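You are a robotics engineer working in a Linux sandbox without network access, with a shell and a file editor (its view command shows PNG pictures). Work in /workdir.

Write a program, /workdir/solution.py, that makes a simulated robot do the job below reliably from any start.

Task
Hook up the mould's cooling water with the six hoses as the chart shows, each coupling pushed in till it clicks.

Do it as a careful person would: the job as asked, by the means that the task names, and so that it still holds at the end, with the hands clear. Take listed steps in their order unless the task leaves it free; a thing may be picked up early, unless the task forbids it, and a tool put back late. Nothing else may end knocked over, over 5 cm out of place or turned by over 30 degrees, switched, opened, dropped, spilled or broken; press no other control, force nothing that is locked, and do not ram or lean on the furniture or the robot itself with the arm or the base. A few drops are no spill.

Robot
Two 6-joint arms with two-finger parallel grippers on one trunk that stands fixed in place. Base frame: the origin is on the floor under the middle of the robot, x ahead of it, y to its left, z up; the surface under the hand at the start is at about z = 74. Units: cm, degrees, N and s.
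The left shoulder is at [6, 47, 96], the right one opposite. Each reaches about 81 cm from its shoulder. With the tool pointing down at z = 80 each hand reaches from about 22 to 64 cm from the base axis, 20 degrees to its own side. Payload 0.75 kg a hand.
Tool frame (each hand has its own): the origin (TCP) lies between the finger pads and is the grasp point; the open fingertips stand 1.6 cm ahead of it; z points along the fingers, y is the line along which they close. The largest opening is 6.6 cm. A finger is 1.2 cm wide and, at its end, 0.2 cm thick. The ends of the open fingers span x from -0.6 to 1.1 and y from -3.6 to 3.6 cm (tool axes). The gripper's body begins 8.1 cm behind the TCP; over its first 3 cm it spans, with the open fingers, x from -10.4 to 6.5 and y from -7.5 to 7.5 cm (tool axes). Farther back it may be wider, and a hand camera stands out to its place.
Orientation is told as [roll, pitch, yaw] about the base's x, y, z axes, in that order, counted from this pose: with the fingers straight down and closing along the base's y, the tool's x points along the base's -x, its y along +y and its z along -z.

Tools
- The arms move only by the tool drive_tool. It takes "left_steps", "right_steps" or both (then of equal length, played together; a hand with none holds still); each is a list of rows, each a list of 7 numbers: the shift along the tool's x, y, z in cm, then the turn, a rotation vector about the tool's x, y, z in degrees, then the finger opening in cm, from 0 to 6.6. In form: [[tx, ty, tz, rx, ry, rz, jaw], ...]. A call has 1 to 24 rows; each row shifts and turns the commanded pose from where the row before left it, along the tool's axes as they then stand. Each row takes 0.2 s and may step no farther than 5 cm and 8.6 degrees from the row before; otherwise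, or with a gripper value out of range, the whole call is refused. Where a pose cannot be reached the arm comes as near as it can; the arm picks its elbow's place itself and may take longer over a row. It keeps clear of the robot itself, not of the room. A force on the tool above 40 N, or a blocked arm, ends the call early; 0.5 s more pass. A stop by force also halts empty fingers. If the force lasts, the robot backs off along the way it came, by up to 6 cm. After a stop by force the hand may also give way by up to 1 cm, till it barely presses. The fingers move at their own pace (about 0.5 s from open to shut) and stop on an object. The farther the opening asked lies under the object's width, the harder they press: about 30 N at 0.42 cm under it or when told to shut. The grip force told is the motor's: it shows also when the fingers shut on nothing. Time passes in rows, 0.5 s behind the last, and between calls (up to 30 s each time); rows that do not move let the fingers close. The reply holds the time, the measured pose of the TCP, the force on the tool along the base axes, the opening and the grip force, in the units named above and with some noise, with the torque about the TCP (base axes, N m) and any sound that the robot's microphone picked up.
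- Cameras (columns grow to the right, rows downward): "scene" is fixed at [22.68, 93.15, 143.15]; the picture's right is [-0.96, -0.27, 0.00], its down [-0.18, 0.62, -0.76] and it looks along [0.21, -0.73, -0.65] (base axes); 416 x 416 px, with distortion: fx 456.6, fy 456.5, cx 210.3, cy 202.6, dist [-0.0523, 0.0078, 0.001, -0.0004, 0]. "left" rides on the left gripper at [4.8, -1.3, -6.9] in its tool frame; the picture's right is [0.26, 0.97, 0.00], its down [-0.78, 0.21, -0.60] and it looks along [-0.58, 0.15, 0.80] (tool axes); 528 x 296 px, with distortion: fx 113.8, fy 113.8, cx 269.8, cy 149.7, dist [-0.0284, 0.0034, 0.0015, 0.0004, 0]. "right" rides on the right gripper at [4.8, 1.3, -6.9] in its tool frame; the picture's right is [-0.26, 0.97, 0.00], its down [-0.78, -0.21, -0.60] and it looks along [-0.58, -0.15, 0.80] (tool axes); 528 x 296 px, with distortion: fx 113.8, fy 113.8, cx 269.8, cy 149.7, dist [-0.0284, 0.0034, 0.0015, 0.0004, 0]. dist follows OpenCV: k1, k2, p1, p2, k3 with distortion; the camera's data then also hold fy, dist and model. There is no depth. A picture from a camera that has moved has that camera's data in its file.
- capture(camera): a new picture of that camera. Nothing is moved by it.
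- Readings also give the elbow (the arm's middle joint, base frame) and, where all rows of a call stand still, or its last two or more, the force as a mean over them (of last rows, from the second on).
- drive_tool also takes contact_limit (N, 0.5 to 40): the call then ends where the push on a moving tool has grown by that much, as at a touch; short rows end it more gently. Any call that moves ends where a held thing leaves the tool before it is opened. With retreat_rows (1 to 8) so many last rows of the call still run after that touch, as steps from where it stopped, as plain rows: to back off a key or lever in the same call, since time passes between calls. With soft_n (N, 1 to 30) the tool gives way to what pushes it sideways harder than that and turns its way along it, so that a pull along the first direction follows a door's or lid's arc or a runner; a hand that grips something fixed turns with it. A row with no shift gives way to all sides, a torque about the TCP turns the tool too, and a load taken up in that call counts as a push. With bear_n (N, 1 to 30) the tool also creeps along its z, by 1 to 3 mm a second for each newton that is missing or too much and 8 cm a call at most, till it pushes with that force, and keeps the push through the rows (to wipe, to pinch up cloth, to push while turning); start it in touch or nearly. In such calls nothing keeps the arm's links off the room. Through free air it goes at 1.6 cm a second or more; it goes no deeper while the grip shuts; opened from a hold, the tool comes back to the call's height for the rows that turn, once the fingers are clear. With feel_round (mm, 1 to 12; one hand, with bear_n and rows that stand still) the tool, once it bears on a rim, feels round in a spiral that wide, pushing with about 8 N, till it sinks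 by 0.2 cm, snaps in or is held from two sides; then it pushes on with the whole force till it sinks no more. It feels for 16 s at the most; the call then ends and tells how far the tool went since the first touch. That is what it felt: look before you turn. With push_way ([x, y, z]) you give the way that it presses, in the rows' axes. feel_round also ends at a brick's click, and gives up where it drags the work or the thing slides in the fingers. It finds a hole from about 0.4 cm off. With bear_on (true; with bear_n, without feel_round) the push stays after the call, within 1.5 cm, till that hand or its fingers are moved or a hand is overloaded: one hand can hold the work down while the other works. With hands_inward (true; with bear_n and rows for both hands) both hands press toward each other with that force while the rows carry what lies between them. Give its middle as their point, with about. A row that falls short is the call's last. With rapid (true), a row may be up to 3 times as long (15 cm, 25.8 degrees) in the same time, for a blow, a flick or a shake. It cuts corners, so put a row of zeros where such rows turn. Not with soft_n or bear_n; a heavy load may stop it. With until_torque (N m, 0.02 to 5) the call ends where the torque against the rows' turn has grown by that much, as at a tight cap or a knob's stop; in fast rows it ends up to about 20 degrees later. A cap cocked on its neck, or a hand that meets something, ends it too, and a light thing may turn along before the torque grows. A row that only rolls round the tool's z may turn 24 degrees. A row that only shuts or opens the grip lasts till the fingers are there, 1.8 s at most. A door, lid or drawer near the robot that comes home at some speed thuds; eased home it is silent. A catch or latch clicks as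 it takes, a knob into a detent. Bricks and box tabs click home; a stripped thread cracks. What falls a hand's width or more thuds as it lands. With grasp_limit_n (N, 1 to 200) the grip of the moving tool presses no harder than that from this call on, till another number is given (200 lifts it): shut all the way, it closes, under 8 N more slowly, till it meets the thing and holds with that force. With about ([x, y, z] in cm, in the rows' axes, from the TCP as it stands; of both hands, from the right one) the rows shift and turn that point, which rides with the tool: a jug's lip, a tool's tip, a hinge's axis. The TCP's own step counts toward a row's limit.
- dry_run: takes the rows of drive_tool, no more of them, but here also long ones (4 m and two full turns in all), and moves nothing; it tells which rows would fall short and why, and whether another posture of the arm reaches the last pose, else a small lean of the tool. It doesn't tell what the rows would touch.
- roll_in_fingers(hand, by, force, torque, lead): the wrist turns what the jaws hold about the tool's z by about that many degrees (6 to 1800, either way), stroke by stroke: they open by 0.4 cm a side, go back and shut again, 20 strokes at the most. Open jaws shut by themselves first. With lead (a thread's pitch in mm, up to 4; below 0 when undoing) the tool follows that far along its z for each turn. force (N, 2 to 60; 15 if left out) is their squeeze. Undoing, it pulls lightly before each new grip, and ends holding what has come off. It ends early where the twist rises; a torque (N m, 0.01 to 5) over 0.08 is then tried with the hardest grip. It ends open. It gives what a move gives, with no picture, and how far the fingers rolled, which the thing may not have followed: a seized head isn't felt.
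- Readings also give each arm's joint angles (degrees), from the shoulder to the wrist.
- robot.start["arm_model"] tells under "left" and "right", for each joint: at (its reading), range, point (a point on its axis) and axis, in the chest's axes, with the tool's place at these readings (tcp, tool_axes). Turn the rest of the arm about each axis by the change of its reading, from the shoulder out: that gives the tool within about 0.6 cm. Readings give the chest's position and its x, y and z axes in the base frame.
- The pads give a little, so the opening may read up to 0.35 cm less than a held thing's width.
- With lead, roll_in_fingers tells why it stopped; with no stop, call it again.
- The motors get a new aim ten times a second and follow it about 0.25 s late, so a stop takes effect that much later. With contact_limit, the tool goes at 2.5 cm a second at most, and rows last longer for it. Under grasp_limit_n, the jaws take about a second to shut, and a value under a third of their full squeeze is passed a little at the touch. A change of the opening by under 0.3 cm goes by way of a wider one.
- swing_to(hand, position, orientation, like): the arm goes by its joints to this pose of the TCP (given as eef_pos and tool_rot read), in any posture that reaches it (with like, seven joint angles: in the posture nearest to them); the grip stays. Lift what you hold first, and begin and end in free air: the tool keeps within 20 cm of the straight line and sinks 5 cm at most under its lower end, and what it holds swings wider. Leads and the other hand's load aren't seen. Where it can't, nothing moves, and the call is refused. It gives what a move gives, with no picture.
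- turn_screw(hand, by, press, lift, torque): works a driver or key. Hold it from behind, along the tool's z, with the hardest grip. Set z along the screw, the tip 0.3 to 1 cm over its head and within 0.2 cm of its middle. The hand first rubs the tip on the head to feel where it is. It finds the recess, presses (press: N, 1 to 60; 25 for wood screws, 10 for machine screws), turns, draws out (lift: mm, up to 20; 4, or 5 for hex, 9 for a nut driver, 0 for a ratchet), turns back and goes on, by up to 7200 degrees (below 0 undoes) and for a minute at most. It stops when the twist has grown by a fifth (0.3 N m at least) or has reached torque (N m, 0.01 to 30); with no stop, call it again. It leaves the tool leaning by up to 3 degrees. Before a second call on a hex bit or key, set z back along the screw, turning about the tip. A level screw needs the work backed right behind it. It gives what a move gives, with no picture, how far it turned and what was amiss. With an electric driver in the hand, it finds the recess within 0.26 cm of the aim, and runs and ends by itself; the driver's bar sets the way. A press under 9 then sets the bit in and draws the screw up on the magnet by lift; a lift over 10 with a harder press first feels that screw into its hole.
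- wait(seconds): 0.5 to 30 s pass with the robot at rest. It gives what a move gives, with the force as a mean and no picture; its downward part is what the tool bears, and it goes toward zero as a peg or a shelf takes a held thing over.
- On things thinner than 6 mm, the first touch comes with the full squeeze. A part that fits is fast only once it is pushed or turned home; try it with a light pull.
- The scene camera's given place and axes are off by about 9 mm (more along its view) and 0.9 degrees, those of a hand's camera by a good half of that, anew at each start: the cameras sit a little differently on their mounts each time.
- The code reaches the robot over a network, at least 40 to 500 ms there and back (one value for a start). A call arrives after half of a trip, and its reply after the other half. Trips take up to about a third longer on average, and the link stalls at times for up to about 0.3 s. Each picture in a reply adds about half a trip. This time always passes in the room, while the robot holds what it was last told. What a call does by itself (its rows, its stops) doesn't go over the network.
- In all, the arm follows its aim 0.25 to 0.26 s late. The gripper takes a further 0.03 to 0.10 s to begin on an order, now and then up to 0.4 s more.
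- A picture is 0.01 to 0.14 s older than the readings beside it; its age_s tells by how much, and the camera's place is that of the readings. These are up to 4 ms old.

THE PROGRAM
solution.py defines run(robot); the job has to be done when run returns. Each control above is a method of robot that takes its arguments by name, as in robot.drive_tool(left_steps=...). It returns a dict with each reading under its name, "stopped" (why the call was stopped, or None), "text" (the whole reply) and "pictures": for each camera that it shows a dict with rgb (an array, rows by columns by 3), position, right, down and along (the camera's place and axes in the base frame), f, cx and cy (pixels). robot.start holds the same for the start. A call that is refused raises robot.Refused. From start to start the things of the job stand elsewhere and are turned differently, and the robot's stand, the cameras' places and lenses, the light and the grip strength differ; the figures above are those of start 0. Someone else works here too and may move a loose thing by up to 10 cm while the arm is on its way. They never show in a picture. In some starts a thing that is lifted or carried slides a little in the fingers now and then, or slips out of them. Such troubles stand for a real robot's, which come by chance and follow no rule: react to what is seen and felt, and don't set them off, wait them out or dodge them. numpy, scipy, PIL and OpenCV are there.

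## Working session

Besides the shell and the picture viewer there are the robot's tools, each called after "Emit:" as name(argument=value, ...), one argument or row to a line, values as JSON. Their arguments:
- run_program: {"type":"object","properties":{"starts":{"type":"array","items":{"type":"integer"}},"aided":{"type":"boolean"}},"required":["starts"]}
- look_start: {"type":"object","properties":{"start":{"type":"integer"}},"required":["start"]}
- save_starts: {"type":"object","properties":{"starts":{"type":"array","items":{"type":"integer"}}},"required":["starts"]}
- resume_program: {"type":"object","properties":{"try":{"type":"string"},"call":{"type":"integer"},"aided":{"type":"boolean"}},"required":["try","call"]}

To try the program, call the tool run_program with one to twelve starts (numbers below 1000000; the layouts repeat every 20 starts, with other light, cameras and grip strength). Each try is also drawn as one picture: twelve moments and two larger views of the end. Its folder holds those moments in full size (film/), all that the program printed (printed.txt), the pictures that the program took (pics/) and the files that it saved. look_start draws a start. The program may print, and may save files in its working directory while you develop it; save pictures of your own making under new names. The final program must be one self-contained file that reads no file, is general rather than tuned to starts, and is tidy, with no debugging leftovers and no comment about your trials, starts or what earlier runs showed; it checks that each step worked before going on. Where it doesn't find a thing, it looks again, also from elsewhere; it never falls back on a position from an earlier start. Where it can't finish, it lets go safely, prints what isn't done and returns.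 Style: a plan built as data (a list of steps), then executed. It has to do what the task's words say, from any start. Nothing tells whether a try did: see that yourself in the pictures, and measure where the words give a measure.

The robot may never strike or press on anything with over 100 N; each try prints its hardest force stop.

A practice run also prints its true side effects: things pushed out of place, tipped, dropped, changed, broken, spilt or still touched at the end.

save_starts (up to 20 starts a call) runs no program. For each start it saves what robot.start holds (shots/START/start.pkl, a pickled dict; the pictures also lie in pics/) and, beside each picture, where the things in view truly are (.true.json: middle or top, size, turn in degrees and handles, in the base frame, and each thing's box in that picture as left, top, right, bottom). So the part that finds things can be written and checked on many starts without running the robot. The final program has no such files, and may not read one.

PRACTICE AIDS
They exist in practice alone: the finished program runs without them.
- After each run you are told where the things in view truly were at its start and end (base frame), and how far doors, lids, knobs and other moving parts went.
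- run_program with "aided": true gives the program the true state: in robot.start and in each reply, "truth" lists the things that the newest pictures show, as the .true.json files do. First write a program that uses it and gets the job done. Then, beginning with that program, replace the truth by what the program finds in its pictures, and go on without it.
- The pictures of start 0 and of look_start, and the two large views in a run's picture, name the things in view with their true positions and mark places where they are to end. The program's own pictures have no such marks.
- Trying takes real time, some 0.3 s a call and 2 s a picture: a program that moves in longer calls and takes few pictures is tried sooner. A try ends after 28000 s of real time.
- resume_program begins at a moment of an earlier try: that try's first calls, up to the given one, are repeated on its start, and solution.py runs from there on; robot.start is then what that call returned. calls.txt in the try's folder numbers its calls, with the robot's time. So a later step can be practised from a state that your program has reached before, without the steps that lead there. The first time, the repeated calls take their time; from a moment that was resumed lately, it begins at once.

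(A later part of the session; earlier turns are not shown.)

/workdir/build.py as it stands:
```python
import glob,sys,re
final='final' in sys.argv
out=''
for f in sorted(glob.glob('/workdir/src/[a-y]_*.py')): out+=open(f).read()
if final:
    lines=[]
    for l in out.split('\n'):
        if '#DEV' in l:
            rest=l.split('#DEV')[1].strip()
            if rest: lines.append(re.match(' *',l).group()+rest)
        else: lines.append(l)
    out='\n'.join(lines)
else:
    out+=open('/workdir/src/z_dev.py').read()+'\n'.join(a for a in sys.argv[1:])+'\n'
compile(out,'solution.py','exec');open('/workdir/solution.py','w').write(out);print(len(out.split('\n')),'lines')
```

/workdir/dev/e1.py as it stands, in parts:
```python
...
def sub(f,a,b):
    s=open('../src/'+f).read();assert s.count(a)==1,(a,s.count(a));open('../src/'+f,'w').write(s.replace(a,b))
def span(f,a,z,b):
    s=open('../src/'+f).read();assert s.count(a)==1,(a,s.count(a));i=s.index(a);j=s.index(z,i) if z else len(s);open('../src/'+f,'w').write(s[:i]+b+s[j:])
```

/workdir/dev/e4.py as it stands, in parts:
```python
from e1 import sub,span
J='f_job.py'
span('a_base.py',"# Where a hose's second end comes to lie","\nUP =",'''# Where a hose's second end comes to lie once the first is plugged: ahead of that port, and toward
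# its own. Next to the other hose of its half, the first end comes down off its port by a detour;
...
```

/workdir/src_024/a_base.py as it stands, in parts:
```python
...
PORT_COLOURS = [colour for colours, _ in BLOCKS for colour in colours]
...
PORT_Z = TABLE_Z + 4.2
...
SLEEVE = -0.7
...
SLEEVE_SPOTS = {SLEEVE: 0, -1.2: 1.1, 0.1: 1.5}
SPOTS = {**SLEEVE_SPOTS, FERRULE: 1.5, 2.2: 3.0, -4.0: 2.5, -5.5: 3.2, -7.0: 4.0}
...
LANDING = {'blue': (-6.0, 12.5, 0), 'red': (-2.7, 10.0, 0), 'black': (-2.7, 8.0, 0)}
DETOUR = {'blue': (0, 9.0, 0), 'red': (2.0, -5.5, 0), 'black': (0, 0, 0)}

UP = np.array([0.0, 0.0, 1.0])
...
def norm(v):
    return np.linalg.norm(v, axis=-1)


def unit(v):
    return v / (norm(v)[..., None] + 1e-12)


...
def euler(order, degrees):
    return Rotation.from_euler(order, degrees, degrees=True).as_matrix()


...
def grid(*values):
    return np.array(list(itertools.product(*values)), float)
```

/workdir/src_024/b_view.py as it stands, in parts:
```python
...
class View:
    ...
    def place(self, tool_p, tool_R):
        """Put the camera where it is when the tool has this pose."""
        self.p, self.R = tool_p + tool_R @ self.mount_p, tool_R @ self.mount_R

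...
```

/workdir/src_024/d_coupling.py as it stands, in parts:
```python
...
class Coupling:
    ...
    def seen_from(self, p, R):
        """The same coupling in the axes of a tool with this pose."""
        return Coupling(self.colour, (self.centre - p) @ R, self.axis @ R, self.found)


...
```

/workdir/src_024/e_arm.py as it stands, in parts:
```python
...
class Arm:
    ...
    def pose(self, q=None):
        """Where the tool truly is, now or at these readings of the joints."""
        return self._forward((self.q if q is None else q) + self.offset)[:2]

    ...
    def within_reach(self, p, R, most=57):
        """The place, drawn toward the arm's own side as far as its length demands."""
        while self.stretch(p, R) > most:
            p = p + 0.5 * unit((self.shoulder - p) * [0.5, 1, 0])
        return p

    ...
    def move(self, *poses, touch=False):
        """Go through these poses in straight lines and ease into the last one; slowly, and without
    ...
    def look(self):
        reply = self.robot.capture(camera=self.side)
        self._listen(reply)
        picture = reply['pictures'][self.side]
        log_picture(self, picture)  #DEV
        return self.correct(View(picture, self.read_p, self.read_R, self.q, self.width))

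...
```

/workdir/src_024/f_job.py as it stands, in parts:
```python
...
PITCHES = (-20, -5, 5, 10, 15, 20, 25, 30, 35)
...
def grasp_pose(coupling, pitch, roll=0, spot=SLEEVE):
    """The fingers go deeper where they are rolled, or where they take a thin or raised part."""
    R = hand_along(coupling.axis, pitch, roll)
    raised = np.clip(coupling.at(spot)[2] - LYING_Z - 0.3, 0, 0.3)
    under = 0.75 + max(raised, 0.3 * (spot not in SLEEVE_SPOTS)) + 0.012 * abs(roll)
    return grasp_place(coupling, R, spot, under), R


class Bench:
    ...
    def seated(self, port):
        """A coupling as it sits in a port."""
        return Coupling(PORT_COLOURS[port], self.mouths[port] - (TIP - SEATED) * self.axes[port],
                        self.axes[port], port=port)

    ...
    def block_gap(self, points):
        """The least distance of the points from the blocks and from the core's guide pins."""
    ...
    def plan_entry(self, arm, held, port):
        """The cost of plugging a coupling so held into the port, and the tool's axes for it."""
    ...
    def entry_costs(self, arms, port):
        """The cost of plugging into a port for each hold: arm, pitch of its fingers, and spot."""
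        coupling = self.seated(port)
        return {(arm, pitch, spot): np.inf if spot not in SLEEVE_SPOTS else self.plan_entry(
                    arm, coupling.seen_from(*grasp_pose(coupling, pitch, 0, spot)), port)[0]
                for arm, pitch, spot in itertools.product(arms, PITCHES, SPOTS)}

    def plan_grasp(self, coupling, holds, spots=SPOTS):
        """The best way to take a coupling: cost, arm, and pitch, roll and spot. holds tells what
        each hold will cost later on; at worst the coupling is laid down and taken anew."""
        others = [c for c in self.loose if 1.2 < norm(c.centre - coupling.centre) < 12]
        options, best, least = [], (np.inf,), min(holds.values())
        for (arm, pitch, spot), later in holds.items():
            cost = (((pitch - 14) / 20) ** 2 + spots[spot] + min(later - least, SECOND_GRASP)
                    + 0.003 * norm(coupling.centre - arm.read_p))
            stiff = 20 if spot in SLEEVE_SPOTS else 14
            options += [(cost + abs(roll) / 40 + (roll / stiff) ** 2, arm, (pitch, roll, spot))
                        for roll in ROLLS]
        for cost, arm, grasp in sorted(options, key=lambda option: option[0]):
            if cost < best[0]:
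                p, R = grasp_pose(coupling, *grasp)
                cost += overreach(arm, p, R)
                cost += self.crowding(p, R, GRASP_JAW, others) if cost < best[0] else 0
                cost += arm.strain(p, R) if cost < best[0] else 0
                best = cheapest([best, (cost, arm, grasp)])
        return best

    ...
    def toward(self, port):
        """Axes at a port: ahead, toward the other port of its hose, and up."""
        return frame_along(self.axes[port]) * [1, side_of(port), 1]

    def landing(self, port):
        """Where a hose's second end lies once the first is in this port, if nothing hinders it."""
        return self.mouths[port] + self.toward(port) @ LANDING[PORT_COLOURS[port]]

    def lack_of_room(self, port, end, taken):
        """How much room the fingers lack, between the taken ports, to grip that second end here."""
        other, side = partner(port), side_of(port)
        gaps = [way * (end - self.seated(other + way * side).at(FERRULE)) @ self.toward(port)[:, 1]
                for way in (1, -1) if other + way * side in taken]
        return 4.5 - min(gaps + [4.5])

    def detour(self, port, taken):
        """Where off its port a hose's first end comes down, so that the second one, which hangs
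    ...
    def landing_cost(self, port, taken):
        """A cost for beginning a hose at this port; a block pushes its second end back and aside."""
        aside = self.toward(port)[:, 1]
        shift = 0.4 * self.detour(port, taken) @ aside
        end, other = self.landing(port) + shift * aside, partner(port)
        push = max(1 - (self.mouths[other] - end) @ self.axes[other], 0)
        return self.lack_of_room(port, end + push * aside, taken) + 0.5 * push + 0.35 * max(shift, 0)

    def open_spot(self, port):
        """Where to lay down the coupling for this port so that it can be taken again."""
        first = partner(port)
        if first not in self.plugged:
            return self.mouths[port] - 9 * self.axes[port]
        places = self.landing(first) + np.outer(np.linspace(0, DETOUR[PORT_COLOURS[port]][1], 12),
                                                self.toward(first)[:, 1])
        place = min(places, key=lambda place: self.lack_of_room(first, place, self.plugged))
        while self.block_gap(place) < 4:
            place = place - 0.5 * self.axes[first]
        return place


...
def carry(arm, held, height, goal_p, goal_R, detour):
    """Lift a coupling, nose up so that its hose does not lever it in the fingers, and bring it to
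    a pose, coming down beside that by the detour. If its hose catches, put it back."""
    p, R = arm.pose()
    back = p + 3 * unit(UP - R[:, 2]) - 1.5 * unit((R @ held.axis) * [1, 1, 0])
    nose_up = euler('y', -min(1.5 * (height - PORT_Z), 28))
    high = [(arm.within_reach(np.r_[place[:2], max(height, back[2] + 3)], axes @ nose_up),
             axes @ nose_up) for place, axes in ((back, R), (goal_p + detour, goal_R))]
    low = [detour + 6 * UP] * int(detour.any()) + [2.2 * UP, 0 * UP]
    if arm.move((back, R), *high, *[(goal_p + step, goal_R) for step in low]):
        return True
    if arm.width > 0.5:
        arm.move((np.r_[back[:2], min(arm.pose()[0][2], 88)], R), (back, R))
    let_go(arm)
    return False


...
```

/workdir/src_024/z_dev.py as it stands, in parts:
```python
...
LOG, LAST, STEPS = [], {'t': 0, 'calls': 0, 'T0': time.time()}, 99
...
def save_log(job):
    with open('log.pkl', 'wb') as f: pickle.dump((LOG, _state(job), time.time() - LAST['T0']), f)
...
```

```bash
cd /workdir/dev && python3 sum.py 024_116 024_100 024_109 024_104 | cut -c1-150; cat drag.py; python3 drag.py 5,6,9 024_119 024_113 024_102 024_116 024_117 024_100 024_109 024_104
```

```text
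## 024_116
52 c24 p10 L1 >P l k0.0 p15
94 c42 p15 L1 >P r k0.0 p15
128 c57 p19 L2 >T r k0.7 p15
153 c70 p22 L1 >5 r k0.9 p15 t12 h13 h13 P19@1.2!
198 c97 p27 L1 >2 l k3.5 p15 r-28 h16 h15 P25@1.5!
260 c129 p33 L2 >T l k0.0 p15
286 c142 p36 L1 >4 r k2.7 p20 t4 h20 h20 P23@1.3!
336 c171 p41 L1 >3 r k3.1 p35 r20 h29?0.51 h31 P26@1.5!
385 c203 p47 L2 >7 r k0.0 p15 t9 h17 h17 P23@1.2!
428 c229 p52 L1 >8 r k0.1 p15 h17 h17 P23@1.3!
477 c259 p59 L2 >6 r k0.0 p15 t12 h16 h16 P25@1.4!
531 c293 p67 L4 >9 r k4.8 p20 r20 down[0.24, 0.3, 0.78] w0.00 FAIL
559 c310 p73 L4 >9 r k8.0 p10 s-5.50 down[0.31, 0.31, 0.99] w0.82 FAIL
585 c324 p77 L1 >9 r k1.3 p25 r6 down[0.02, 0.28, 0.47] h25?0.60 h22?0.64 P23@1.3!
627 c351 p82 L2 >10 r k0.0 p15 t8 h16 h16 P23@1.3!
672 c379 p87 L1 >11 r k1.6 p20 h24 h23 P23@1.2!
722 c410 p93 L2 >1 l k0.2 p15 t8 h15 h16 P25@1.4!
769 c438 p98 L1 >0 l k0.5 p10 h13 h13 P25@1.1! L 0
## 024_100
56 c26 p11 L1 >P r k0.7 p15 r12
88 c42 p15 L2 >7 r k0.7 p25 t h26 h26 P23@1.4!
131 c68 p20 L1 >8 r k0.8 p25 r6 down[-0.15, 0.41, 0.19] h26 h25 P25@1.4!
184 c100 p26 L2 >6 l k0.1 p15 t13 h16 h16 P23@1.2!
232 c128 p31 L1 >9 r k0.4 p15 r6 h16 h16 P23@1.3!
309 c173 p43 L8 >T r k0.0 p15
340 c188 p46 L1 >T l k2.0 p15 r-20
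373 c202 p49 L1 >5 l k0.0 p15 t11 h16 h16 P26@1.3!
420 c232 p54 L1 >2 l k0.0 p15 h17 h16 P23@1.3!
459 c258 p59 L2 >3 l k0.0 p15 t4 h16 h16 P25@1.2!
500 c285 p64 L1 >4 l k1.9 p25 r-6 s-1.20 h26 h26 P23@1.3!
551 c319 p73 L3 >1 l k0.8 p15 t8 h16 h15 P25@1.3!
594 c347 p78 L1 >0 l k0.3 p15 h20 h20 P26@1.2!
650 c384 p87 L3 >10 r k0.9 p15 t8 h17 h17 P25@1.3!
692 c411 p92 L1 >11 r k0.6 p20 h22?0.64 h23?0.62 P23@1.3! L 0
## 024_109
52 c25 p10 L1 >P l k0.0 p15 down[0.1, 0.01, 0.51]
82 c40 p14 L2 >4 l k0.1 p20 down[0.09, -0.23, 0.42] t9 h22 h21 P25@1.5!
123 c68 p19 L1 >3 l k0.0 p15 down[-0.08, -0.08, 0.51] h18 h18 P25@1.4!
166 c98 p25 L2 >5 l k1.1 p20 down[-0.08, -0.02, 0.37] t12 h16 h15 P23@1.6!
215 c128 p30 L1 >2 l k4.0 p10 r-28 down[0.2, -0.17, 0.94] h12 h11 P23@1.6!
261 c158 p35 L1 >P r k0.0 p15
289 c172 p39 L2 >6 l k1.5 p25 r-12 down[-0.24, -0.21, 0.56] t11 h26 h26 P23@1.4!
342 c201 p44 L1 >9 r k2.3 p15 r6 h16 h16 P19@0.5 h11 h9 P25@1.4!
405 c244 p52 L2 >8 r k0.0 p15 t4 h14 h14 P25@1.1!
449 c273 p57 L1 >7 r k1.6 p35 h38 h38?0.59,?0.51 P26@1.2!
490 c302 p62 L2 >10 r k0.0 p15 t8 h11 h12 P23@1.3!
531 c330 p67 L1 >11 r k0.9 p20 h20 h20 P25@1.3!
576 c361 p72 L2 >1 l k0.7 p15 down[-0.08, -0.03, 0.64] t8 h17 h17 P25@1.7!
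616 c389 p77 L1 >0 l k0.0 p15 down[-0.17, -0.16, 0.67] h17 h17 P25@1.6! L 0
## 024_104
50 c24 p10 L1 >P r k0.0 p15
80 c39 p14 L2 >8 r k0.0 p15 t9 h15 h15 P23@1.3!
121 c66 p19 L1 >7 r k0.3 p15 h17 h17 P23@1.4!
161 c94 p25 L2 >6 r k0.0 p15 t12 h15 h15 P19@1.4!
207 c123 p30 L1 >9 r k12.6 p10 r28 s-1.20 h-7 h-8 P23@1.6!
256 c153 p36 L1 >P l k0.0 p15
285 c168 p40 L2 >5 r k0.0 p15 t10 h16 h16 P23@1.4!
338 c198 p45 L1 >2 l k0.8 p20 r-12 h21 h22 P23@1.5!
379 c226 p51 L2 >4 l k0.7 p25 t h21 h21 P23@1.3!
420 c253 p56 L1 >3 l k0.9 p25 r-6 h25 h26 P23@1.2!
459 c281 p61 L2 >1 l k0.0 p15 t8 h15 h16 P19@1.2!
499 c308 p66 L1 >0 l k0.3 p15 h16 h16 P23@1.3!
552 c346 p75 L3 >10 r k0.0 p15 t8 h17 h16 P23@1.4!
593 c374 p80 L1 >11 r k0.9 p20 h22 h22 P19@1.4! L 0
from lib import *
import re
# drag.py run port : free end (before mouth, aside) during the plugging of the first end
def drag(run,ports,verbose=True):
    L,job,P=load(run);b=job.bench;port=None;n=0;res=[]
    for l in L:
        if l[0]=='note' and l[1].startswith('==='):
            if port is not None and rows: res.append((port,r0,r1,rows))
            w=l[1].split();port=int(w[2]) if w[1]=='plug' and int(w[2]) in ports else None;rows=[];r0=r1=None;on=False
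        if l[0]=='state' and port is not None:
            other={0:1,1:0,2:5,5:2,3:4,4:3,7:8,8:7,6:9,9:6,10:11,11:10}[port]
            if other in l[2]['plugged']: port=None
        if l[0]=='move' and port is not None:
            arm=job.arms[l[1]=='right'];p,R=arm.pose(l[4]);roll=np.degrees(np.arcsin(R[2,1]))
            T=truths(l[5].get('truth') or [])
            if l[6]=='grip' and r0 is None: r0=roll;old=[t[0] for t in T];continue
            if l[6]=='press': r1=roll
            if r0 is None or not T: continue
            F=frame_along(b.axes[port])*[1,np.sign(port-other),1]
            if norm(p-b.mouths[port])<11 and p[2]<82: on=True
            if not on: continue
            new=[t for t in T if min(norm(np.array(old)-t[0]))>1.5 and norm(t[0]-b.mouths[port])<22]
            if len(new)<2: continue
            h=min(new,key=lambda t:norm(t[0]-(b.mouths[port]-4*b.axes[port])));f=min((t for t in new if t is not h),key=lambda t:norm(t[0]-h[0]-F@[-1,7,-3]))
            rows.append((l[6][0],((h[0]-b.mouths[port])@F),(f[0]-b.mouths[port])@F))
    for port,r0,r1,rows in res:
        if r1 is None: continue
        z=rows[-1][1];s=f'{run} {port} roll {r0:.0f}>{r1:.0f}';last=None
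        for k,h,f in rows if verbose else rows[:1]+rows[-1:]:
            cur=np.r_[h[:2]-z[:2],f[:2]-z[:2]]
            if last is None or norm(cur-last)>.7: s+=' %s(%.1f %.1f|%.1f %.1f)'%(k,*cur);last=cur
        print(s)
if __name__=='__main__':
    for run in sys.argv[2:]: drag(run,[int(x) for x in sys.argv[1].split(',')],len(sys.argv)<9)
024_119 6 roll 0>-0 m(-6.0 -0.7|-8.6 13.3) m(0.0 0.0|-5.6 14.0)
024_119 5 roll 0>-0 m(-5.9 1.3|-8.4 14.3) m(0.0 0.0|-6.4 14.3)
024_113 6 roll 1>8 m(-4.9 -0.1|-7.3 11.7) m(0.0 0.0|-5.7 13.3)
024_113 5 roll 0>-12 m(-5.7 -0.3|-7.0 9.5) m(0.0 0.0|-2.6 11.1)
024_102 5 roll 6>-0 m(-5.8 1.0|-7.9 13.5) m(0.0 0.0|-8.8 15.9)
024_102 6 roll 1>-0 m(-5.5 -1.1|-8.1 10.1) m(0.0 0.0|-3.3 11.7)
024_116 5 roll 0>4 m(-5.9 1.4|-8.9 12.8) m(0.0 0.0|-4.9 13.9)
024_116 6 roll 0>-0 m(-5.8 -1.3|-8.3 11.0) m(0.0 0.0|-2.7 12.2)
024_117 5 roll -1>-24 m(-5.5 -0.8|-7.5 10.8) m(0.0 0.0|-4.1 12.2)
024_117 6 roll 0>-0 m(-5.6 -0.7|-7.7 10.0) m(0.0 0.0|-2.9 11.5)
024_100 6 roll -0>-4 m(-5.9 1.3|-8.6 13.8) m(0.0 0.0|-6.3 14.3)
024_100 5 roll 0>0 m(-6.0 -1.1|-8.1 9.9) m(0.0 0.0|-2.6 11.6)
024_109 5 roll -1>-16 m(-5.2 0.3|-6.8 11.6) m(0.0 0.0|-4.3 12.6)
024_109 6 roll -12>-16 m(-5.9 0.3|-8.2 11.7) m(0.0 0.0|-4.9 12.7)
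024_104 6 roll 1>0 m(-5.5 0.2|-7.4 11.7) m(0.0 0.0|-4.2 12.7)
024_104 5 roll -1>-0 m(-3.1 0.2|-5.5 11.0) m(0.0 0.0|-3.1 11.7)
```

```bash
cd /workdir && echo 024_start104 > resume.txt && grep -n "=== plug 6" runs/024_start104/notes.txt && sed -n 90,98p runs/024_start104/calls.txt | cut -c1-100 && cat > dev/x1.txt <<'E'
def make_plan(bench): return [('plug_first_end',6,9)]
STEPS=1
def tell(tag,goal):
    T=[t for t in LAST.get('truth') or [] if t['name']=='hose coupling']
    print(tag,[(np.round(np.array(t['centre'])-goal,1).tolist(),t['yaw']+90) for t in T if norm(np.array(t['centre'])[:2]-goal[:2]-[-3,-10])<17 and t['centre'][0]<49])
def carry(arm, held, height, goal_p, goal_R, detour):
    p, R = arm.pose()
    back = p + 3 * unit(UP - R[:, 2]) - 1.5 * unit((R @ held.axis) * [1, 1, 0])
    nose_up = euler('y', -min(1.5 * (height - PORT_Z), 28))
    high = [(arm.within_reach(np.r_[place[:2], max(height, back[2] + 3)], axes @ nose_up),
             axes @ nose_up) for place, axes in ((back, R), (goal_p + detour, goal_R))]
    arm.move((back, R), *high); tell('high',goal_p)
    for k,up in ((1,16),(1,10),(1,6),(1,2.6),(.66,2.6),(.33,2.6),(0,2.6),(0,0)):
        arm.move((goal_p+k*detour+up*UP,goal_R)); tell((k,up),goal_p)
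    arm.look()
    save_log(JOB[0]); raise SystemExit
JOB=[]
_r=resumed
def resumed(job): JOB.append(job); return _r(job)
E
python3 build.py TRIES=4 "$(cat dev/x1.txt)"
```

```text
83:161 c94 p25 === plug 6 u(46.74 -47.56 74.95 y-4 r-2 f0.70)
90 154.1 s drive_tool
91 156.8 s drive_tool
92 156.9 s capture
93 161.1 s drive_tool
94 161.2 s capture
95 166.6 s drive_tool
96 166.8 s capture
97 168.8 s drive_tool
98 168.9 s capture
1820 lines
```

Emit:
resume_program(
  try="024_start104",
  call=94,
  aided=true,
)

```text
start 104: the program ran to its end; ended at 195 s after 19 calls; force stops 0; side effects: cw blue hose2 a is still touched; cw blue hose2 a does not stay where it was left; picture: runs/025_start104/film.png
truly, at the start (base frame, cm): black hose middle [35.5, 23.4, 74.6]; hose coupling middle [42.7, 29.7, 74.9], turned -71.0 degrees; hose coupling middle [45.1, 23.0, 74.9], turned -70.0 degrees; red hose middle [41.6, 13.1, 74.6]; hose coupling middle [51.5, 15.8, 74.9], turned -96.0 degrees; hose coupling middle [50.8, 8.6, 74.9], turned -95.0 degrees; blue hose middle [31.9, 5.3, 74.6]; hose coupling middle [44.2, 3.0, 74.9], turned -117.0 degrees; hose coupling middle [40.9, -3.4, 74.9], turned -117.0 degrees; blue hose middle [34.0, -18.3, 74.6]; hose coupling middle [44.8, -12.0, 74.9], turned -77.0 degrees; hose coupling middle [46.4, -19.0, 74.9], turned -76.0 degrees; red hose middle [35.5, -32.2, 74.6]; hose coupling middle [43.9, -26.3, 74.9], turned -76.0 degrees; hose coupling middle [45.7, -33.3, 74.9], turned -76.0 degrees; black hose middle [34.9, -47.2, 74.6]
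truly, at the end (base frame, cm): black hose middle [35.5, 23.4, 74.6]; hose coupling middle [42.7, 29.7, 74.9], turned -71.0 degrees; hose coupling middle [45.1, 23.0, 74.9], turned -70.0 degrees; red hose middle [41.6, 13.1, 74.6]; hose coupling middle [51.5, 15.8, 74.9], turned -96.0 degrees; hose coupling middle [50.8, 8.6, 74.9], turned -95.0 degrees; blue hose middle [31.9, 5.3, 74.6]; hose coupling middle [44.2, 3.0, 74.9], turned -117.0 degrees; hose coupling middle [40.9, -3.4, 74.9], turned -117.0 degrees; blue hose middle [33.0, -15.5, 75.6]; hose coupling middle [45.5, -11.4, 77.9], turned -90.0 degrees; hose coupling middle [43.3, -24.5, 74.9], turned -115.0 degrees; red hose middle [40.9, -18.6, 77.6]; hose coupling middle [51.4, -16.3, 78.2], turned -91.0 degrees; hose coupling middle [49.7, -22.0, 78.2], turned -90.0 degrees; black hose middle [34.9, -47.1, 74.6]
high [([1.8, -9.1, 31.4], 3.0), ([-3.4, -19.3, 4.5], -83.0)]
(1, 16) [([1.5, -8.8, 14.9], 0.0), ([-4.5, -15.5, -2.9], -43.0)]
(1, 10) [([1.7, -8.9, 8.8], 0.0), ([-0.3, -17.2, -3.9], -26.0)]
(1, 6) [([1.5, -8.8, 4.8], 0.0), ([0.4, -17.4, -4.2], -16.0)]
(1, 2.6) [([1.5, -8.7, 1.4], 0.0), ([0.6, -17.4, -4.4], -11.0)]
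(0.66, 2.6) [([1.5, -5.6, 1.5], 0.0), ([0.7, -17.2, -4.4], -18.0)]
(0.33, 2.6) [([1.4, -2.6, 1.4], 0.0), ([-0.2, -15.6, -4.4], -23.0)]
(0, 2.6) [([1.4, 0.3, 1.4], 0.0), ([-0.9, -13.3, -4.4], -27.0)]
(0, 0) [([1.4, 0.2, -1.4], 0.0), ([-0.8, -12.9, -4.4], -25.0)]
```

```bash
cd /workdir/dev && python3 - <<'E'
from e1 import sub,span
sub('a_base.py',"DETOUR = {'blue': (0, 9.0, 0)","DETOUR = {'blue': (0, 11.0, 0)")
sub('f_job.py',"shift = 0.4 * self.detour(port, taken) @ aside","shift = np.clip(self.detour(port, taken) @ aside, -2.2, 3.6)")
span('f_job.py','''        """The cost of plugging into a port for each hold: arm''','    def plan_grasp','''        """The cost of plugging into a port for each hold: arm, pitch of its fingers, and spot.
        Fingers that lean far ahead have no firm hold at the back of the sleeve."""
        coupling = self.seated(port)
        costs = dict.fromkeys(itertools.product(arms, PITCHES, SPOTS), np.inf)
        for arm, pitch, spot in costs:
            if spot in SLEEVE_SPOTS and (spot >= SLEEVE or pitch < 30):
                held = coupling.seen_from(*grasp_pose(coupling, pitch, 0, spot))
                costs[arm, pitch, spot] = self.plan_entry(arm, held, port)[0]
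        return costs

''')
span('f_job.py','''        places = self.landing(first) + np.outer''','''        while self.block_gap(place) < 4''','''        shifts = grid([-2], np.linspace(0, DETOUR[PORT_COLOURS[port]][1], 12), [0])
        place = min(self.landing(first) + shifts @ self.toward(first).T,
                    key=lambda place: self.lack_of_room(first, place, self.plugged))
''')
span('f_job.py','''    low = [detour + 6 * UP]''','''        return True
    if arm.width > 0.5:''','''    low = [arm.within_reach(goal_p + detour + 5 * UP, goal_R, 59)] if detour.any() else []
    low = [(place, goal_R) for place in low + [goal_p + 2.2 * UP, goal_p]]
    if arm.move((back, R), *high, *low):
''')
E
cd .. && python3 build.py TRIES=4
```

```text
1806 lines
```

Emit:
run_program(
  starts=[122,136,101,103,105,106,107,108,110,112,114,115],
  aided=true,
)

```text
start 122: the program ran to its end; ended at 1087 s after 525 calls; force stops 0; side effects: none; picture: runs/026_start122/film.png
truly, at the start (base frame, cm): black hose middle [35.3, 23.3, 74.6]; hose coupling middle [44.8, 24.1, 74.9], turned -108.0 degrees; hose coupling middle [42.6, 17.2, 74.9], turned -108.0 degrees; red hose middle [34.9, 3.0, 74.6]; hose coupling middle [41.7, 10.6, 74.9], turned -62.0 degrees; hose coupling middle [45.1, 4.3, 74.9], turned -62.0 degrees; blue hose middle [31.9, -10.8, 74.6]; hose coupling middle [43.3, -5.7, 74.9], turned -83.0 degrees; hose coupling middle [44.2, -12.9, 74.9], turned -83.0 degrees; blue hose middle [42.2, -16.1, 76.4]; hose coupling middle [53.7, -19.9, 74.9], turned -125.0 degrees; hose coupling middle [49.6, -25.7, 74.9], turned -125.0 degrees; red hose middle [30.3, -27.7, 74.6]; hose coupling middle [38.6, -21.7, 74.9], turned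 -75.0 degrees; hose coupling middle [40.5, -28.7, 74.9], turned -75.0 degrees; black hose middle [41.4, -39.0, 74.6]
truly, at the end (base frame, cm): black hose middle [47.9, 8.3, 77.7]; hose coupling middle [55.0, 15.0, 78.1], turned -71.0 degrees; hose coupling middle [57.6, 7.3, 78.3], turned -72.0 degrees; red hose middle [49.0, -4.7, 77.3]; hose coupling middle [60.4, -0.9, 78.1], turned -75.0 degrees; hose coupling middle [56.4, -8.8, 78.2], turned -89.0 degrees; blue hose middle [46.4, -5.1, 76.7]; hose coupling middle [59.1, 3.0, 78.1], turned -73.0 degrees; hose coupling middle [56.4, -12.9, 78.2], turned -91.0 degrees; blue hose middle [45.8, -24.9, 78.9]; hose coupling middle [56.4, -17.1, 78.2], turned -89.0 degrees; hose coupling middle [58.0, -33.3, 78.2], turned -104.0 degrees; red hose middle [48.2, -25.2, 77.4]; hose coupling middle [56.4, -21.2, 78.2], turned -91.0 degrees; hose coupling middle [59.0, -29.3, 78.2], turned -102.0 degrees; black hose middle [47.4, -39.8, 77.6]
All six hoses are connected.

start 136: the program ran to its end; ended at 953 s after 611 calls; force stops 1, the hardest at 40 N; side effects: none; picture: runs/026_start136/film.png
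truly, at the start (base frame, cm): black hose middle [52.6, 35.6, 74.6]; hose coupling middle [62.1, 34.2, 74.9], turned -120.0 degrees; hose coupling middle [58.5, 28.0, 74.9], turned -120.0 degrees; red hose middle [33.1, 4.8, 74.6]; hose coupling middle [42.2, 9.0, 74.9], turned -85.0 degrees; hose coupling middle [42.9, 3.8, 74.9], turned -75.0 degrees; blue hose middle [32.3, -15.1, 75.2]; hose coupling middle [43.5, -12.3, 75.2], turned 117.0 degrees; hose coupling middle [43.7, -15.2, 75.0], turned 77.0 degrees; blue hose middle [41.6, -20.8, 74.6]; hose coupling middle [53.7, -17.6, 74.9], turned -92.0 degrees; hose coupling middle [53.4, -24.8, 74.9], turned -92.0 degrees; red hose middle [31.7, -30.5, 74.6]; hose coupling middle [41.8, -28.6, 74.9], turned -100.0 degrees; hose coupling middle [40.5, -35.7, 74.9], turned -100.0 degrees; black hose middle [35.7, -51.5, 74.6]
truly, at the end (base frame, cm): black hose middle [44.7, 11.8, 77.8]; hose coupling middle [52.8, 17.2, 78.1], turned -81.0 degrees; hose coupling middle [54.1, 9.2, 78.3], turned -82.0 degrees; red hose middle [46.4, -5.0, 77.5]; hose coupling middle [55.5, 0.4, 78.2], turned -81.0 degrees; hose coupling middle [56.4, -8.7, 78.2], turned -90.0 degrees; blue hose middle [44.2, -5.1, 77.7]; hose coupling middle [56.4, -12.8, 78.2], turned 88.0 degrees; hose coupling middle [54.8, 4.5, 78.2], turned 102.0 degrees; blue hose middle [43.8, -20.7, 75.6]; hose coupling middle [56.4, -17.1, 78.2], turned -90.0 degrees; hose coupling middle [54.5, -28.4, 74.9], turned -108.0 degrees; red hose middle [48.7, -25.1, 77.3]; hose coupling middle [56.4, -21.2, 78.2], turned -91.0 degrees; hose coupling middle [59.6, -29.7, 78.1], turned -112.0 degrees; black hose middle [46.2, -37.2, 77.6]
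Not connected: IN 2

start 101: the program ran to its end; ended at 831 s after 433 calls; force stops 0; side effects: none; picture: runs/026_start101/film.png
truly, at the start (base frame, cm): black hose middle [44.6, 43.2, 74.6]; hose coupling middle [50.5, 50.7, 74.9], turned -60.0 degrees; hose coupling middle [54.1, 44.5, 74.9], turned -60.0 degrees; red hose middle [31.5, 18.7, 74.6]; hose coupling middle [40.1, 24.4, 74.9], turned -77.0 degrees; hose coupling middle [41.7, 17.3, 74.9], turned -77.0 degrees; blue hose middle [33.2, 2.7, 74.6]; hose coupling middle [42.6, 11.0, 74.9], turned -65.0 degrees; hose coupling middle [45.6, 4.5, 74.9], turned -65.0 degrees; blue hose middle [31.6, -2.0, 75.3]; hose coupling middle [42.8, -0.1, 75.0], turned 112.0 degrees; hose coupling middle [43.2, -3.0, 75.1], turned 72.0 degrees; red hose middle [38.7, -18.3, 74.6]; hose coupling middle [49.1, -18.7, 74.9], turned -114.0 degrees; hose coupling middle [46.0, -25.7, 74.9], turned -115.0 degrees; black hose middle [35.8, -37.7, 74.6]
truly, at the end (base frame, cm): black hose middle [40.5, 28.5, 77.6]; hose coupling middle [49.4, 32.3, 78.2], turned -92.0 degrees; hose coupling middle [49.3, 24.2, 78.2], turned -92.0 degrees; red hose middle [40.7, 10.1, 77.6]; hose coupling middle [49.1, 15.2, 78.2], turned -89.0 degrees; hose coupling middle [51.4, 6.3, 78.2], turned -90.0 degrees; blue hose middle [41.4, -12.3, 76.9]; hose coupling middle [51.4, -2.2, 78.2], turned -87.0 degrees; hose coupling middle [53.7, -19.2, 78.2], turned -78.0 degrees; blue hose middle [38.9, 10.3, 77.7]; hose coupling middle [51.4, 2.2, 78.2], turned 88.0 degrees; hose coupling middle [49.1, 19.4, 78.2], turned 91.0 degrees; red hose middle [42.6, -12.1, 77.6]; hose coupling middle [51.4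, -6.4, 78.2], turned -88.0 degrees; hose coupling middle [52.6, -15.2, 78.2], turned -76.0 degrees; black hose middle [47.6, -30.1, 77.6]
All six hoses are connected.

start 103: the program ran to its end; ended at 673 s after 448 calls; force stops 0; side effects: none; picture: runs/026_start103/film.png
truly, at the start (base frame, cm): black hose middle [42.5, 46.8, 74.6]; hose coupling middle [51.7, 49.6, 74.9], turned -96.0 degrees; hose coupling middle [51.0, 42.4, 74.9], turned -95.0 degrees; red hose middle [30.2, 17.5, 74.6]; hose coupling middle [39.4, 22.2, 74.9], turned -84.0 degrees; hose coupling middle [40.2, 15.0, 74.9], turned -84.0 degrees; blue hose middle [26.6, 8.5, 74.6]; hose coupling middle [38.9, 10.5, 74.9], turned -98.0 degrees; hose coupling middle [38.0, 3.4, 74.9], turned -98.0 degrees; blue hose middle [27.8, -3.0, 74.6]; hose coupling middle [40.3, -3.0, 74.9], turned -107.0 degrees; hose coupling middle [38.2, -9.9, 74.9], turned -107.0 degrees; red hose middle [36.9, -15.2, 74.6]; hose coupling middle [46.9, -12.6, 74.9], turned -96.0 degrees; hose coupling middle [46.1, -19.8, 74.9], turned -96.0 degrees; black hose middle [37.6, -35.0, 74.6]
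truly, at the end (base frame, cm): black hose middle [40.8, 25.8, 77.7]; hose coupling middle [48.7, 31.5, 78.2], turned -79.0 degrees; hose coupling middle [50.2, 23.5, 78.2], turned -80.0 degrees; red hose middle [42.0, 9.9, 77.5]; hose coupling middle [51.8, 14.8, 78.1], turned -80.0 degrees; hose coupling middle [51.4, 6.2, 78.2], turned -88.0 degrees; blue hose middle [39.8, 9.7, 77.0]; hose coupling middle [51.1, 18.9, 78.2], turned -78.0 degrees; hose coupling middle [51.4, 2.2, 78.2], turned -91.0 degrees; blue hose middle [39.6, -10.5, 77.1]; hose coupling middle [51.4, -2.2, 78.2], turned -88.0 degrees; hose coupling middle [50.5, -19.5, 78.2], turned -93.0 degrees; red hose middle [41.4, -10.6, 77.6]; hose coupling middle [51.4, -6.3, 78.2], turned -90.0 degrees; hose coupling middle [50.6, -15.4, 78.2], turned -91.0 degrees; black hose middle [41.6, -28.3, 77.7]
All six hoses are connected.

start 105: the program ran to its end; ended at 679 s after 416 calls; force stops 0; side effects: none; picture: runs/026_start105/film.png
truly, at the start (base frame, cm): black hose middle [29.3, 29.6, 74.6]; hose coupling middle [37.5, 34.6, 74.9], turned -81.0 degrees; hose coupling middle [38.6, 27.5, 74.9], turned -81.0 degrees; red hose middle [28.3, 17.1, 74.6]; hose coupling middle [38.2, 20.2, 74.9], turned -93.0 degrees; hose coupling middle [37.8, 13.0, 74.9], turned -93.0 degrees; blue hose middle [27.0, -3.8, 74.9]; hose coupling middle [33.3, 6.7, 74.9], turned -47.0 degrees; hose coupling middle [36.8, 3.3, 74.9], turned -38.0 degrees; blue hose middle [31.1, -5.4, 75.3]; hose coupling middle [38.1, -15.2, 75.0], turned -160.0 degrees; hose coupling middle [35.6, -16.3, 74.9], turned -141.0 degrees; red hose middle [23.9, -32.5, 74.6]; hose coupling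 middle [30.7, -24.7, 74.9], turned -61.0 degrees; hose coupling middle [34.1, -31.0, 74.9], turned -61.0 degrees; black hose middle [35.0, -38.8, 74.6]
truly, at the end (base frame, cm): black hose middle [39.7, 24.6, 77.7]; hose coupling middle [49.0, 27.6, 78.2], turned -97.0 degrees; hose coupling middle [48.0, 19.5, 78.2], turned -97.0 degrees; red hose middle [37.1, 6.5, 77.5]; hose coupling middle [46.9, 10.6, 78.2], turned -94.0 degrees; hose coupling middle [46.4, 1.4, 78.2], turned -91.0 degrees; blue hose middle [35.6, 6.6, 77.0]; hose coupling middle [47.4, 14.7, 78.2], turned -94.0 degrees; hose coupling middle [46.4, -2.8, 78.2], turned -93.0 degrees; blue hose middle [36.2, -15.9, 77.7]; hose coupling middle [49.0, -22.4, 78.2], turned 93.0 degrees; hose coupling middle [46.4, -7.2, 78.2], turned 92.0 degrees; red hose middle [38.0, -16.0, 77.6]; hose coupling middle [46.4, -11.3, 78.2], turned -90.0 degrees; hose coupling middle [48.6, -18.3, 78.2], turned -84.0 degrees; black hose middle [41.2, -32.1, 77.6]
All six hoses are connected.

start 106: the program ran to its end; ended at 678 s after 421 calls; force stops 0; side effects: none; picture: runs/026_start106/film.png
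truly, at the start (base frame, cm): black hose middle [35.9, 41.2, 74.6]; hose coupling middle [45.4, 42.6, 74.9], turned -104.0 degrees; hose coupling middle [43.7, 35.6, 74.9], turned -104.0 degrees; red hose middle [33.4, 21.2, 74.6]; hose coupling middle [42.6, 25.7, 74.9], turned -85.0 degrees; hose coupling middle [43.3, 18.5, 74.9], turned -85.0 degrees; blue hose middle [26.3, 12.0, 74.6]; hose coupling middle [38.8, 11.6, 74.9], turned -109.0 degrees; hose coupling middle [36.4, 4.8, 74.9], turned -109.0 degrees; blue hose middle [30.5, -7.5, 74.6]; hose coupling middle [41.2, -1.0, 74.9], turned -76.0 degrees; hose coupling middle [43.0, -8.0, 74.9], turned -75.0 degrees; red hose middle [28.7, -20.0, 74.6]; hose coupling middle [38.9, -18.3, 74.9], turned -101.0 degrees; hose coupling middle [37.5, -25.4, 74.9], turned -101.0 degrees; black hose middle [26.0, -33.8, 74.6]
truly, at the end (base frame, cm): black hose middle [43.5, 26.9, 77.7]; hose coupling middle [51.9, 31.8, 78.2], turned -85.0 degrees; hose coupling middle [52.6, 23.6, 78.2], turned -86.0 degrees; red hose middle [42.8, 10.8, 77.5]; hose coupling middle [53.3, 14.8, 78.2], turned -86.0 degrees; hose coupling middle [51.4, 6.3, 78.2], turned -90.0 degrees; blue hose middle [40.7, 10.7, 77.1]; hose coupling middle [52.9, 18.9, 78.2], turned -84.0 degrees; hose coupling middle [51.4, 2.2, 78.2], turned -93.0 degrees; blue hose middle [39.6, -9.2, 77.0]; hose coupling middle [51.4, -2.2, 78.1], turned -88.0 degrees; hose coupling middle [50.6, -18.5, 78.2], turned -106.0 degrees; red hose middle [42.0, -9.4, 77.5]; hose coupling middle [51.4, -6.2, 78.2], turned -92.0 degrees; hose coupling middle [51.7, -14.5, 78.2], turned -104.0 degrees; black hose middle [39.8, -24.6, 77.6]
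All six hoses are connected.

start 107: the program ran to its end; ended at 1305 s after 628 calls; force stops 1, the hardest at 40 N; side effects: none; picture: runs/026_start107/film.png
truly, at the start (base frame, cm): black hose middle [52.2, 34.9, 74.6]; hose coupling middle [59.6, 41.0, 74.9], turned -73.0 degrees; hose coupling middle [61.7, 34.2, 74.9], turned -72.0 degrees; red hose middle [37.1, 14.5, 74.6]; hose coupling middle [47.3, 16.0, 74.9], turned -102.0 degrees; hose coupling middle [45.8, 9.0, 74.9], turned -102.0 degrees; blue hose middle [32.1, -0.5, 74.6]; hose coupling middle [44.6, -0.2, 74.9], turned -106.0 degrees; hose coupling middle [42.6, -7.2, 74.9], turned -106.0 degrees; blue hose middle [34.4, -18.7, 74.6]; hose coupling middle [46.4, -15.3, 74.9], turned -91.0 degrees; hose coupling middle [46.3, -22.5, 74.9], turned -91.0 degrees; red hose middle [27.8, -30.1, 74.6]; hose coupling middle [36.2, -24.2, 74.9], turned -76.0 degrees; hose coupling middle [38.0, -31.2, 74.9], turned -76.0 degrees; black hose middle [34.7, -44.1, 74.6]
truly, at the end (base frame, cm): black hose middle [44.4, 16.9, 77.7]; hose coupling middle [53.6, 20.3, 78.1], turned -95.0 degrees; hose coupling middle [52.8, 12.2, 78.2], turned -96.0 degrees; red hose middle [44.8, -1.4, 77.3]; hose coupling middle [52.0, 3.3, 78.2], turned -93.0 degrees; hose coupling middle [56.4, -3.7, 78.1], turned -89.0 degrees; blue hose middle [42.9, -5.1, 76.0]; hose coupling middle [51.0, 5.6, 74.9], turned -55.0 degrees; hose coupling middle [56.4, -7.9, 78.2], turned -90.0 degrees; blue hose middle [42.8, -14.3, 75.7]; hose coupling middle [56.4, -12.1, 78.2], turned -90.0 degrees; hose coupling middle [51.1, -24.2, 74.9], turned -120.0 degrees; red hose middle [45.0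, -18.0, 77.4]; hose coupling middle [56.4, -16.3, 78.2], turned -91.0 degrees; hose coupling middle [52.4, -22.6, 78.2], turned -92.0 degrees; black hose middle [43.1, -35.2, 77.7]
Not connected: IN 1, IN 2

start 108: the program ran to its end; ended at 672 s after 451 calls; force stops 0; side effects: none; picture: runs/026_start108/film.png
truly, at the start (base frame, cm): black hose middle [46.5, 33.5, 74.6]; hose coupling middle [53.6, 39.8, 74.9], turned -71.0 degrees; hose coupling middle [56.0, 33.0, 74.9], turned -71.0 degrees; red hose middle [35.4, 21.4, 74.6]; hose coupling middle [45.4, 18.9, 74.9], turned -124.0 degrees; hose coupling middle [41.3, 12.9, 74.9], turned -124.0 degrees; blue hose middle [29.3, 5.2, 74.6]; hose coupling middle [41.7, 6.8, 74.9], turned -99.0 degrees; hose coupling middle [40.5, -0.3, 74.9], turned -99.0 degrees; blue hose middle [34.7, -9.4, 74.6]; hose coupling middle [46.7, -6.0, 74.9], turned -91.0 degrees; hose coupling middle [46.6, -13.2, 74.9], turned -91.0 degrees; red hose middle [35.7, -21.5, 74.6]; hose coupling middle [46.0, -20.9, 74.9], turned -107.0 degrees; hose coupling middle [43.9, -27.8, 74.9], turned -107.0 degrees; black hose middle [45.8, -50.8, 74.6]
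truly, at the end (base frame, cm): black hose middle [46.0, 22.1, 77.7]; hose coupling middle [54.8, 26.3, 78.2], turned -89.0 degrees; hose coupling middle [54.9, 18.1, 78.2], turned -90.0 degrees; red hose middle [46.1, 4.8, 77.5]; hose coupling middle [55.0, 9.3, 78.2], turned -89.0 degrees; hose coupling middle [56.4, 1.3, 78.2], turned -90.0 degrees; blue hose middle [44.2, 4.9, 76.9]; hose coupling middle [54.9, 13.4, 78.2], turned -87.0 degrees; hose coupling middle [56.4, -2.8, 78.1], turned -92.0 degrees; blue hose middle [43.4, -13.3, 77.1]; hose coupling middle [56.4, -7.2, 78.1], turned -88.0 degrees; hose coupling middle [53.6, -21.4, 78.2], turned -94.0 degrees; red hose middle [45.5, -13.2, 77.5]; hose coupling middle [56.4, -11.2, 78.2], turned -92.0 degrees; hose coupling middle [53.8, -17.3, 78.2], turned -92.0 degrees; black hose middle [44.5, -29.9, 77.7]
All six hoses are connected.

start 110: the program ran to its end; ended at 667 s after 428 calls; force stops 0; side effects: none; picture: runs/026_start110/film.png
truly, at the start (base frame, cm): black hose middle [49.2, 34.7, 74.6]; hose coupling middle [58.7, 33.6, 74.9], turned -119.0 degrees; hose coupling middle [55.2, 27.3, 74.9], turned -119.0 degrees; red hose middle [38.9, 3.4, 74.6]; hose coupling middle [47.3, 9.4, 74.9], turned -76.0 degrees; hose coupling middle [49.1, 2.4, 74.9], turned -75.0 degrees; blue hose middle [38.0, -11.0, 74.6]; hose coupling middle [48.6, -4.5, 74.9], turned -75.0 degrees; hose coupling middle [50.4, -11.5, 74.9], turned -75.0 degrees; blue hose middle [33.1, -22.5, 74.6]; hose coupling middle [45.3, -20.1, 74.9], turned -96.0 degrees; hose coupling middle [44.6, -27.3, 74.9], turned -96.0 degrees; red hose middle [33.6, -41.6, 74.6]; hose coupling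 middle [40.8, -34.3, 74.9], turned -65.0 degrees; hose coupling middle [43.8, -40.8, 74.9], turned -65.0 degrees; black hose middle [34.6, -51.3, 74.6]
truly, at the end (base frame, cm): black hose middle [45.1, 11.6, 77.7]; hose coupling middle [53.6, 16.4, 78.1], turned -85.0 degrees; hose coupling middle [54.2, 8.3, 78.2], turned -86.0 degrees; red hose middle [46.0, -5.4, 77.6]; hose coupling middle [54.8, -0.5, 78.1], turned -86.0 degrees; hose coupling middle [56.4, -8.7, 78.2], turned -90.0 degrees; blue hose middle [44.0, -5.4, 77.1]; hose coupling middle [54.5, 3.6, 78.1], turned -82.0 degrees; hose coupling middle [56.4, -12.8, 78.2], turned -92.0 degrees; blue hose middle [44.7, -24.1, 77.2]; hose coupling middle [56.4, -17.1, 78.2], turned -89.0 degrees; hose coupling middle [56.0, -33.1, 78.2], turned -106.0 degrees; red hose middle [47.1, -24.5, 77.5]; hose coupling middle [56.4, -21.2, 78.2], turned -91.0 degrees; hose coupling middle [57.0, -29.2, 78.1], turned -103.0 degrees; black hose middle [45.1, -39.2, 77.6]
All six hoses are connected.

start 112: the program ran to its end; ended at 771 s after 452 calls; force stops 0; side effects: none; picture: runs/026_start112/film.png
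truly, at the start (base frame, cm): black hose middle [46.3, 37.6, 74.6]; hose coupling middle [55.9, 37.4, 74.9], turned -113.0 degrees; hose coupling middle [53.1, 30.8, 74.9], turned -113.0 degrees; red hose middle [37.2, 8.8, 74.6]; hose coupling middle [45.2, 15.3, 74.9], turned -71.0 degrees; hose coupling middle [47.3, 8.9, 74.9], turned -69.0 degrees; blue hose middle [31.8, -0.2, 74.6]; hose coupling middle [43.7, -1.6, 74.9], turned -112.0 degrees; hose coupling middle [42.9, -4.7, 74.9], turned -96.0 degrees; blue hose middle [39.7, -19.8, 74.6]; hose coupling middle [51.4, -15.6, 74.9], turned -87.0 degrees; hose coupling middle [51.8, -22.8, 74.9], turned -87.0 degrees; red hose middle [38.0, -29.4, 74.6]; hose coupling middle [48.3, -29.0, 74.9], turned -108.0 degrees; hose coupling middle [46.0, -35.8, 74.9], turned -108.0 degrees; black hose middle [40.7, -47.6, 74.6]
truly, at the end (base frame, cm): black hose middle [44.5, 16.8, 77.7]; hose coupling middle [53.3, 21.1, 78.2], turned -89.0 degrees; hose coupling middle [53.5, 12.9, 78.2], turned -89.0 degrees; red hose middle [45.5, -0.8, 77.5]; hose coupling middle [53.7, 4.1, 78.2], turned -88.0 degrees; hose coupling middle [56.4, -3.7, 78.2], turned -89.0 degrees; blue hose middle [43.4, -0.8, 76.8]; hose coupling middle [53.5, 8.1, 78.1], turned -86.0 degrees; hose coupling middle [56.2, -7.8, 78.1], turned -92.0 degrees; blue hose middle [44.9, -20.8, 77.1]; hose coupling middle [56.4, -12.2, 78.2], turned -88.0 degrees; hose coupling middle [56.1, -29.9, 78.2], turned -94.0 degrees; red hose middle [46.7, -20.9, 77.5]; hose coupling middle [56.4, -16.3, 78.2], turned -89.0 degrees; hose coupling middle [56.3, -25.8, 78.2], turned -92.0 degrees; black hose middle [47.1, -38.5, 77.7]
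All six hoses are connected.

start 114: the program ran to its end; ended at 781 s after 474 calls; force stops 0; side effects: none; picture: runs/026_start114/film.png
truly, at the start (base frame, cm): black hose middle [47.7, 36.3, 74.6]; hose coupling middle [55.8, 41.4, 74.9], turned -80.0 degrees; hose coupling middle [57.1, 34.3, 74.9], turned -80.0 degrees; red hose middle [36.1, 15.9, 74.6]; hose coupling middle [45.1, 20.8, 74.9], turned -82.0 degrees; hose coupling middle [46.1, 13.7, 74.9], turned -82.0 degrees; blue hose middle [52.0, -2.1, 79.3]; hose coupling middle [52.7, 10.6, 75.2], turned -12.0 degrees; hose coupling middle [61.2, 6.5, 82.6], turned -32.0 degrees; blue hose middle [38.1, 4.8, 74.6]; hose coupling middle [50.5, 4.5, 74.9], turned -109.0 degrees; hose coupling middle [48.3, -2.7, 74.9], turned -110.0 degrees; red hose middle [33.0, -23.6, 74.6]; hose coupling middle [43.2, -25.1, 74.9], turned -119.0 degrees; hose coupling middle [39.7, -31.4, 74.9], turned -119.0 degrees; black hose middle [38.1, -42.0, 74.6]
truly, at the end (base frame, cm): black hose middle [43.8, 22.3, 77.8]; hose coupling middle [52.2, 27.1, 78.2], turned -85.0 degrees; hose coupling middle [52.9, 18.9, 78.2], turned -85.0 degrees; red hose middle [45.5, 4.6, 77.5]; hose coupling middle [53.7, 10.1, 78.2], turned -84.0 degrees; hose coupling middle [56.4, 1.3, 78.2], turned -90.0 degrees; blue hose middle [43.5, 4.6, 77.0]; hose coupling middle [53.3, 14.2, 78.2], turned -83.0 degrees; hose coupling middle [56.4, -2.8, 78.2], turned -92.0 degrees; blue hose middle [43.3, -13.6, 77.0]; hose coupling middle [56.4, -7.2, 78.2], turned -89.0 degrees; hose coupling middle [53.0, -23.1, 78.2], turned -100.0 degrees; red hose middle [45.5, -13.9, 77.5]; hose coupling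 middle [56.4, -11.3, 78.2], turned -90.0 degrees; hose coupling middle [53.6, -19.1, 78.2], turned -98.0 degrees; black hose middle [43.0, -30.6, 77.7]
All six hoses are connected.

start 115: the program ran to its end; ended at 755 s after 458 calls; force stops 1, the hardest at 40 N; side effects: none; picture: runs/026_start115/film.png
truly, at the start (base frame, cm): black hose middle [32.2, 37.6, 74.6]; hose coupling middle [41.6, 38.9, 74.9], turned -104.0 degrees; hose coupling middle [39.9, 31.9, 74.9], turned -104.0 degrees; red hose middle [30.1, 25.0, 74.6]; hose coupling middle [40.4, 24.8, 74.9], turned -112.0 degrees; hose coupling middle [37.8, 18.1, 74.9], turned -112.0 degrees; blue hose middle [31.6, 5.3, 74.6]; hose coupling middle [43.8, 7.8, 74.9], turned -95.0 degrees; hose coupling middle [43.2, 0.7, 74.9], turned -95.0 degrees; blue hose middle [25.8, -2.7, 74.6]; hose coupling middle [38.2, -4.3, 74.9], turned -114.0 degrees; hose coupling middle [35.3, -10.8, 74.9], turned -114.0 degrees; red hose middle [32.1, -21.1, 74.6]; hose coupling middle [41.7, -17.2, 74.9], turned -88.0 degrees; hose coupling middle [41.9, -24.4, 74.9], turned -88.0 degrees; black hose middle [29.4, -42.3, 74.6]
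truly, at the end (base frame, cm): black hose middle [38.9, 23.9, 77.7]; hose coupling middle [46.2, 30.3, 78.2], turned -73.0 degrees; hose coupling middle [48.6, 22.5, 78.2], turned -74.0 degrees; red hose middle [41.6, 8.8, 77.3]; hose coupling middle [50.9, 14.1, 78.1], turned -76.0 degrees; hose coupling middle [51.4, 6.2, 78.2], turned -88.0 degrees; blue hose middle [38.1, 4.7, 75.9]; hose coupling middle [47.3, 14.1, 74.9], turned -62.0 degrees; hose coupling middle [51.4, 2.1, 78.1], turned -90.0 degrees; blue hose middle [39.1, -9.9, 77.0]; hose coupling middle [51.4, -2.2, 78.2], turned -88.0 degrees; hose coupling middle [49.7, -17.9, 78.2], turned -86.0 degrees; red hose middle [40.8, -9.8, 77.5]; hose coupling middle [51.4, -6.3, 78.2], turned -90.0 degrees; hose coupling middle [49.2, -13.8, 78.2], turned -85.0 degrees; black hose middle [41.9, -27.7, 77.6]
Not connected: IN 1
```

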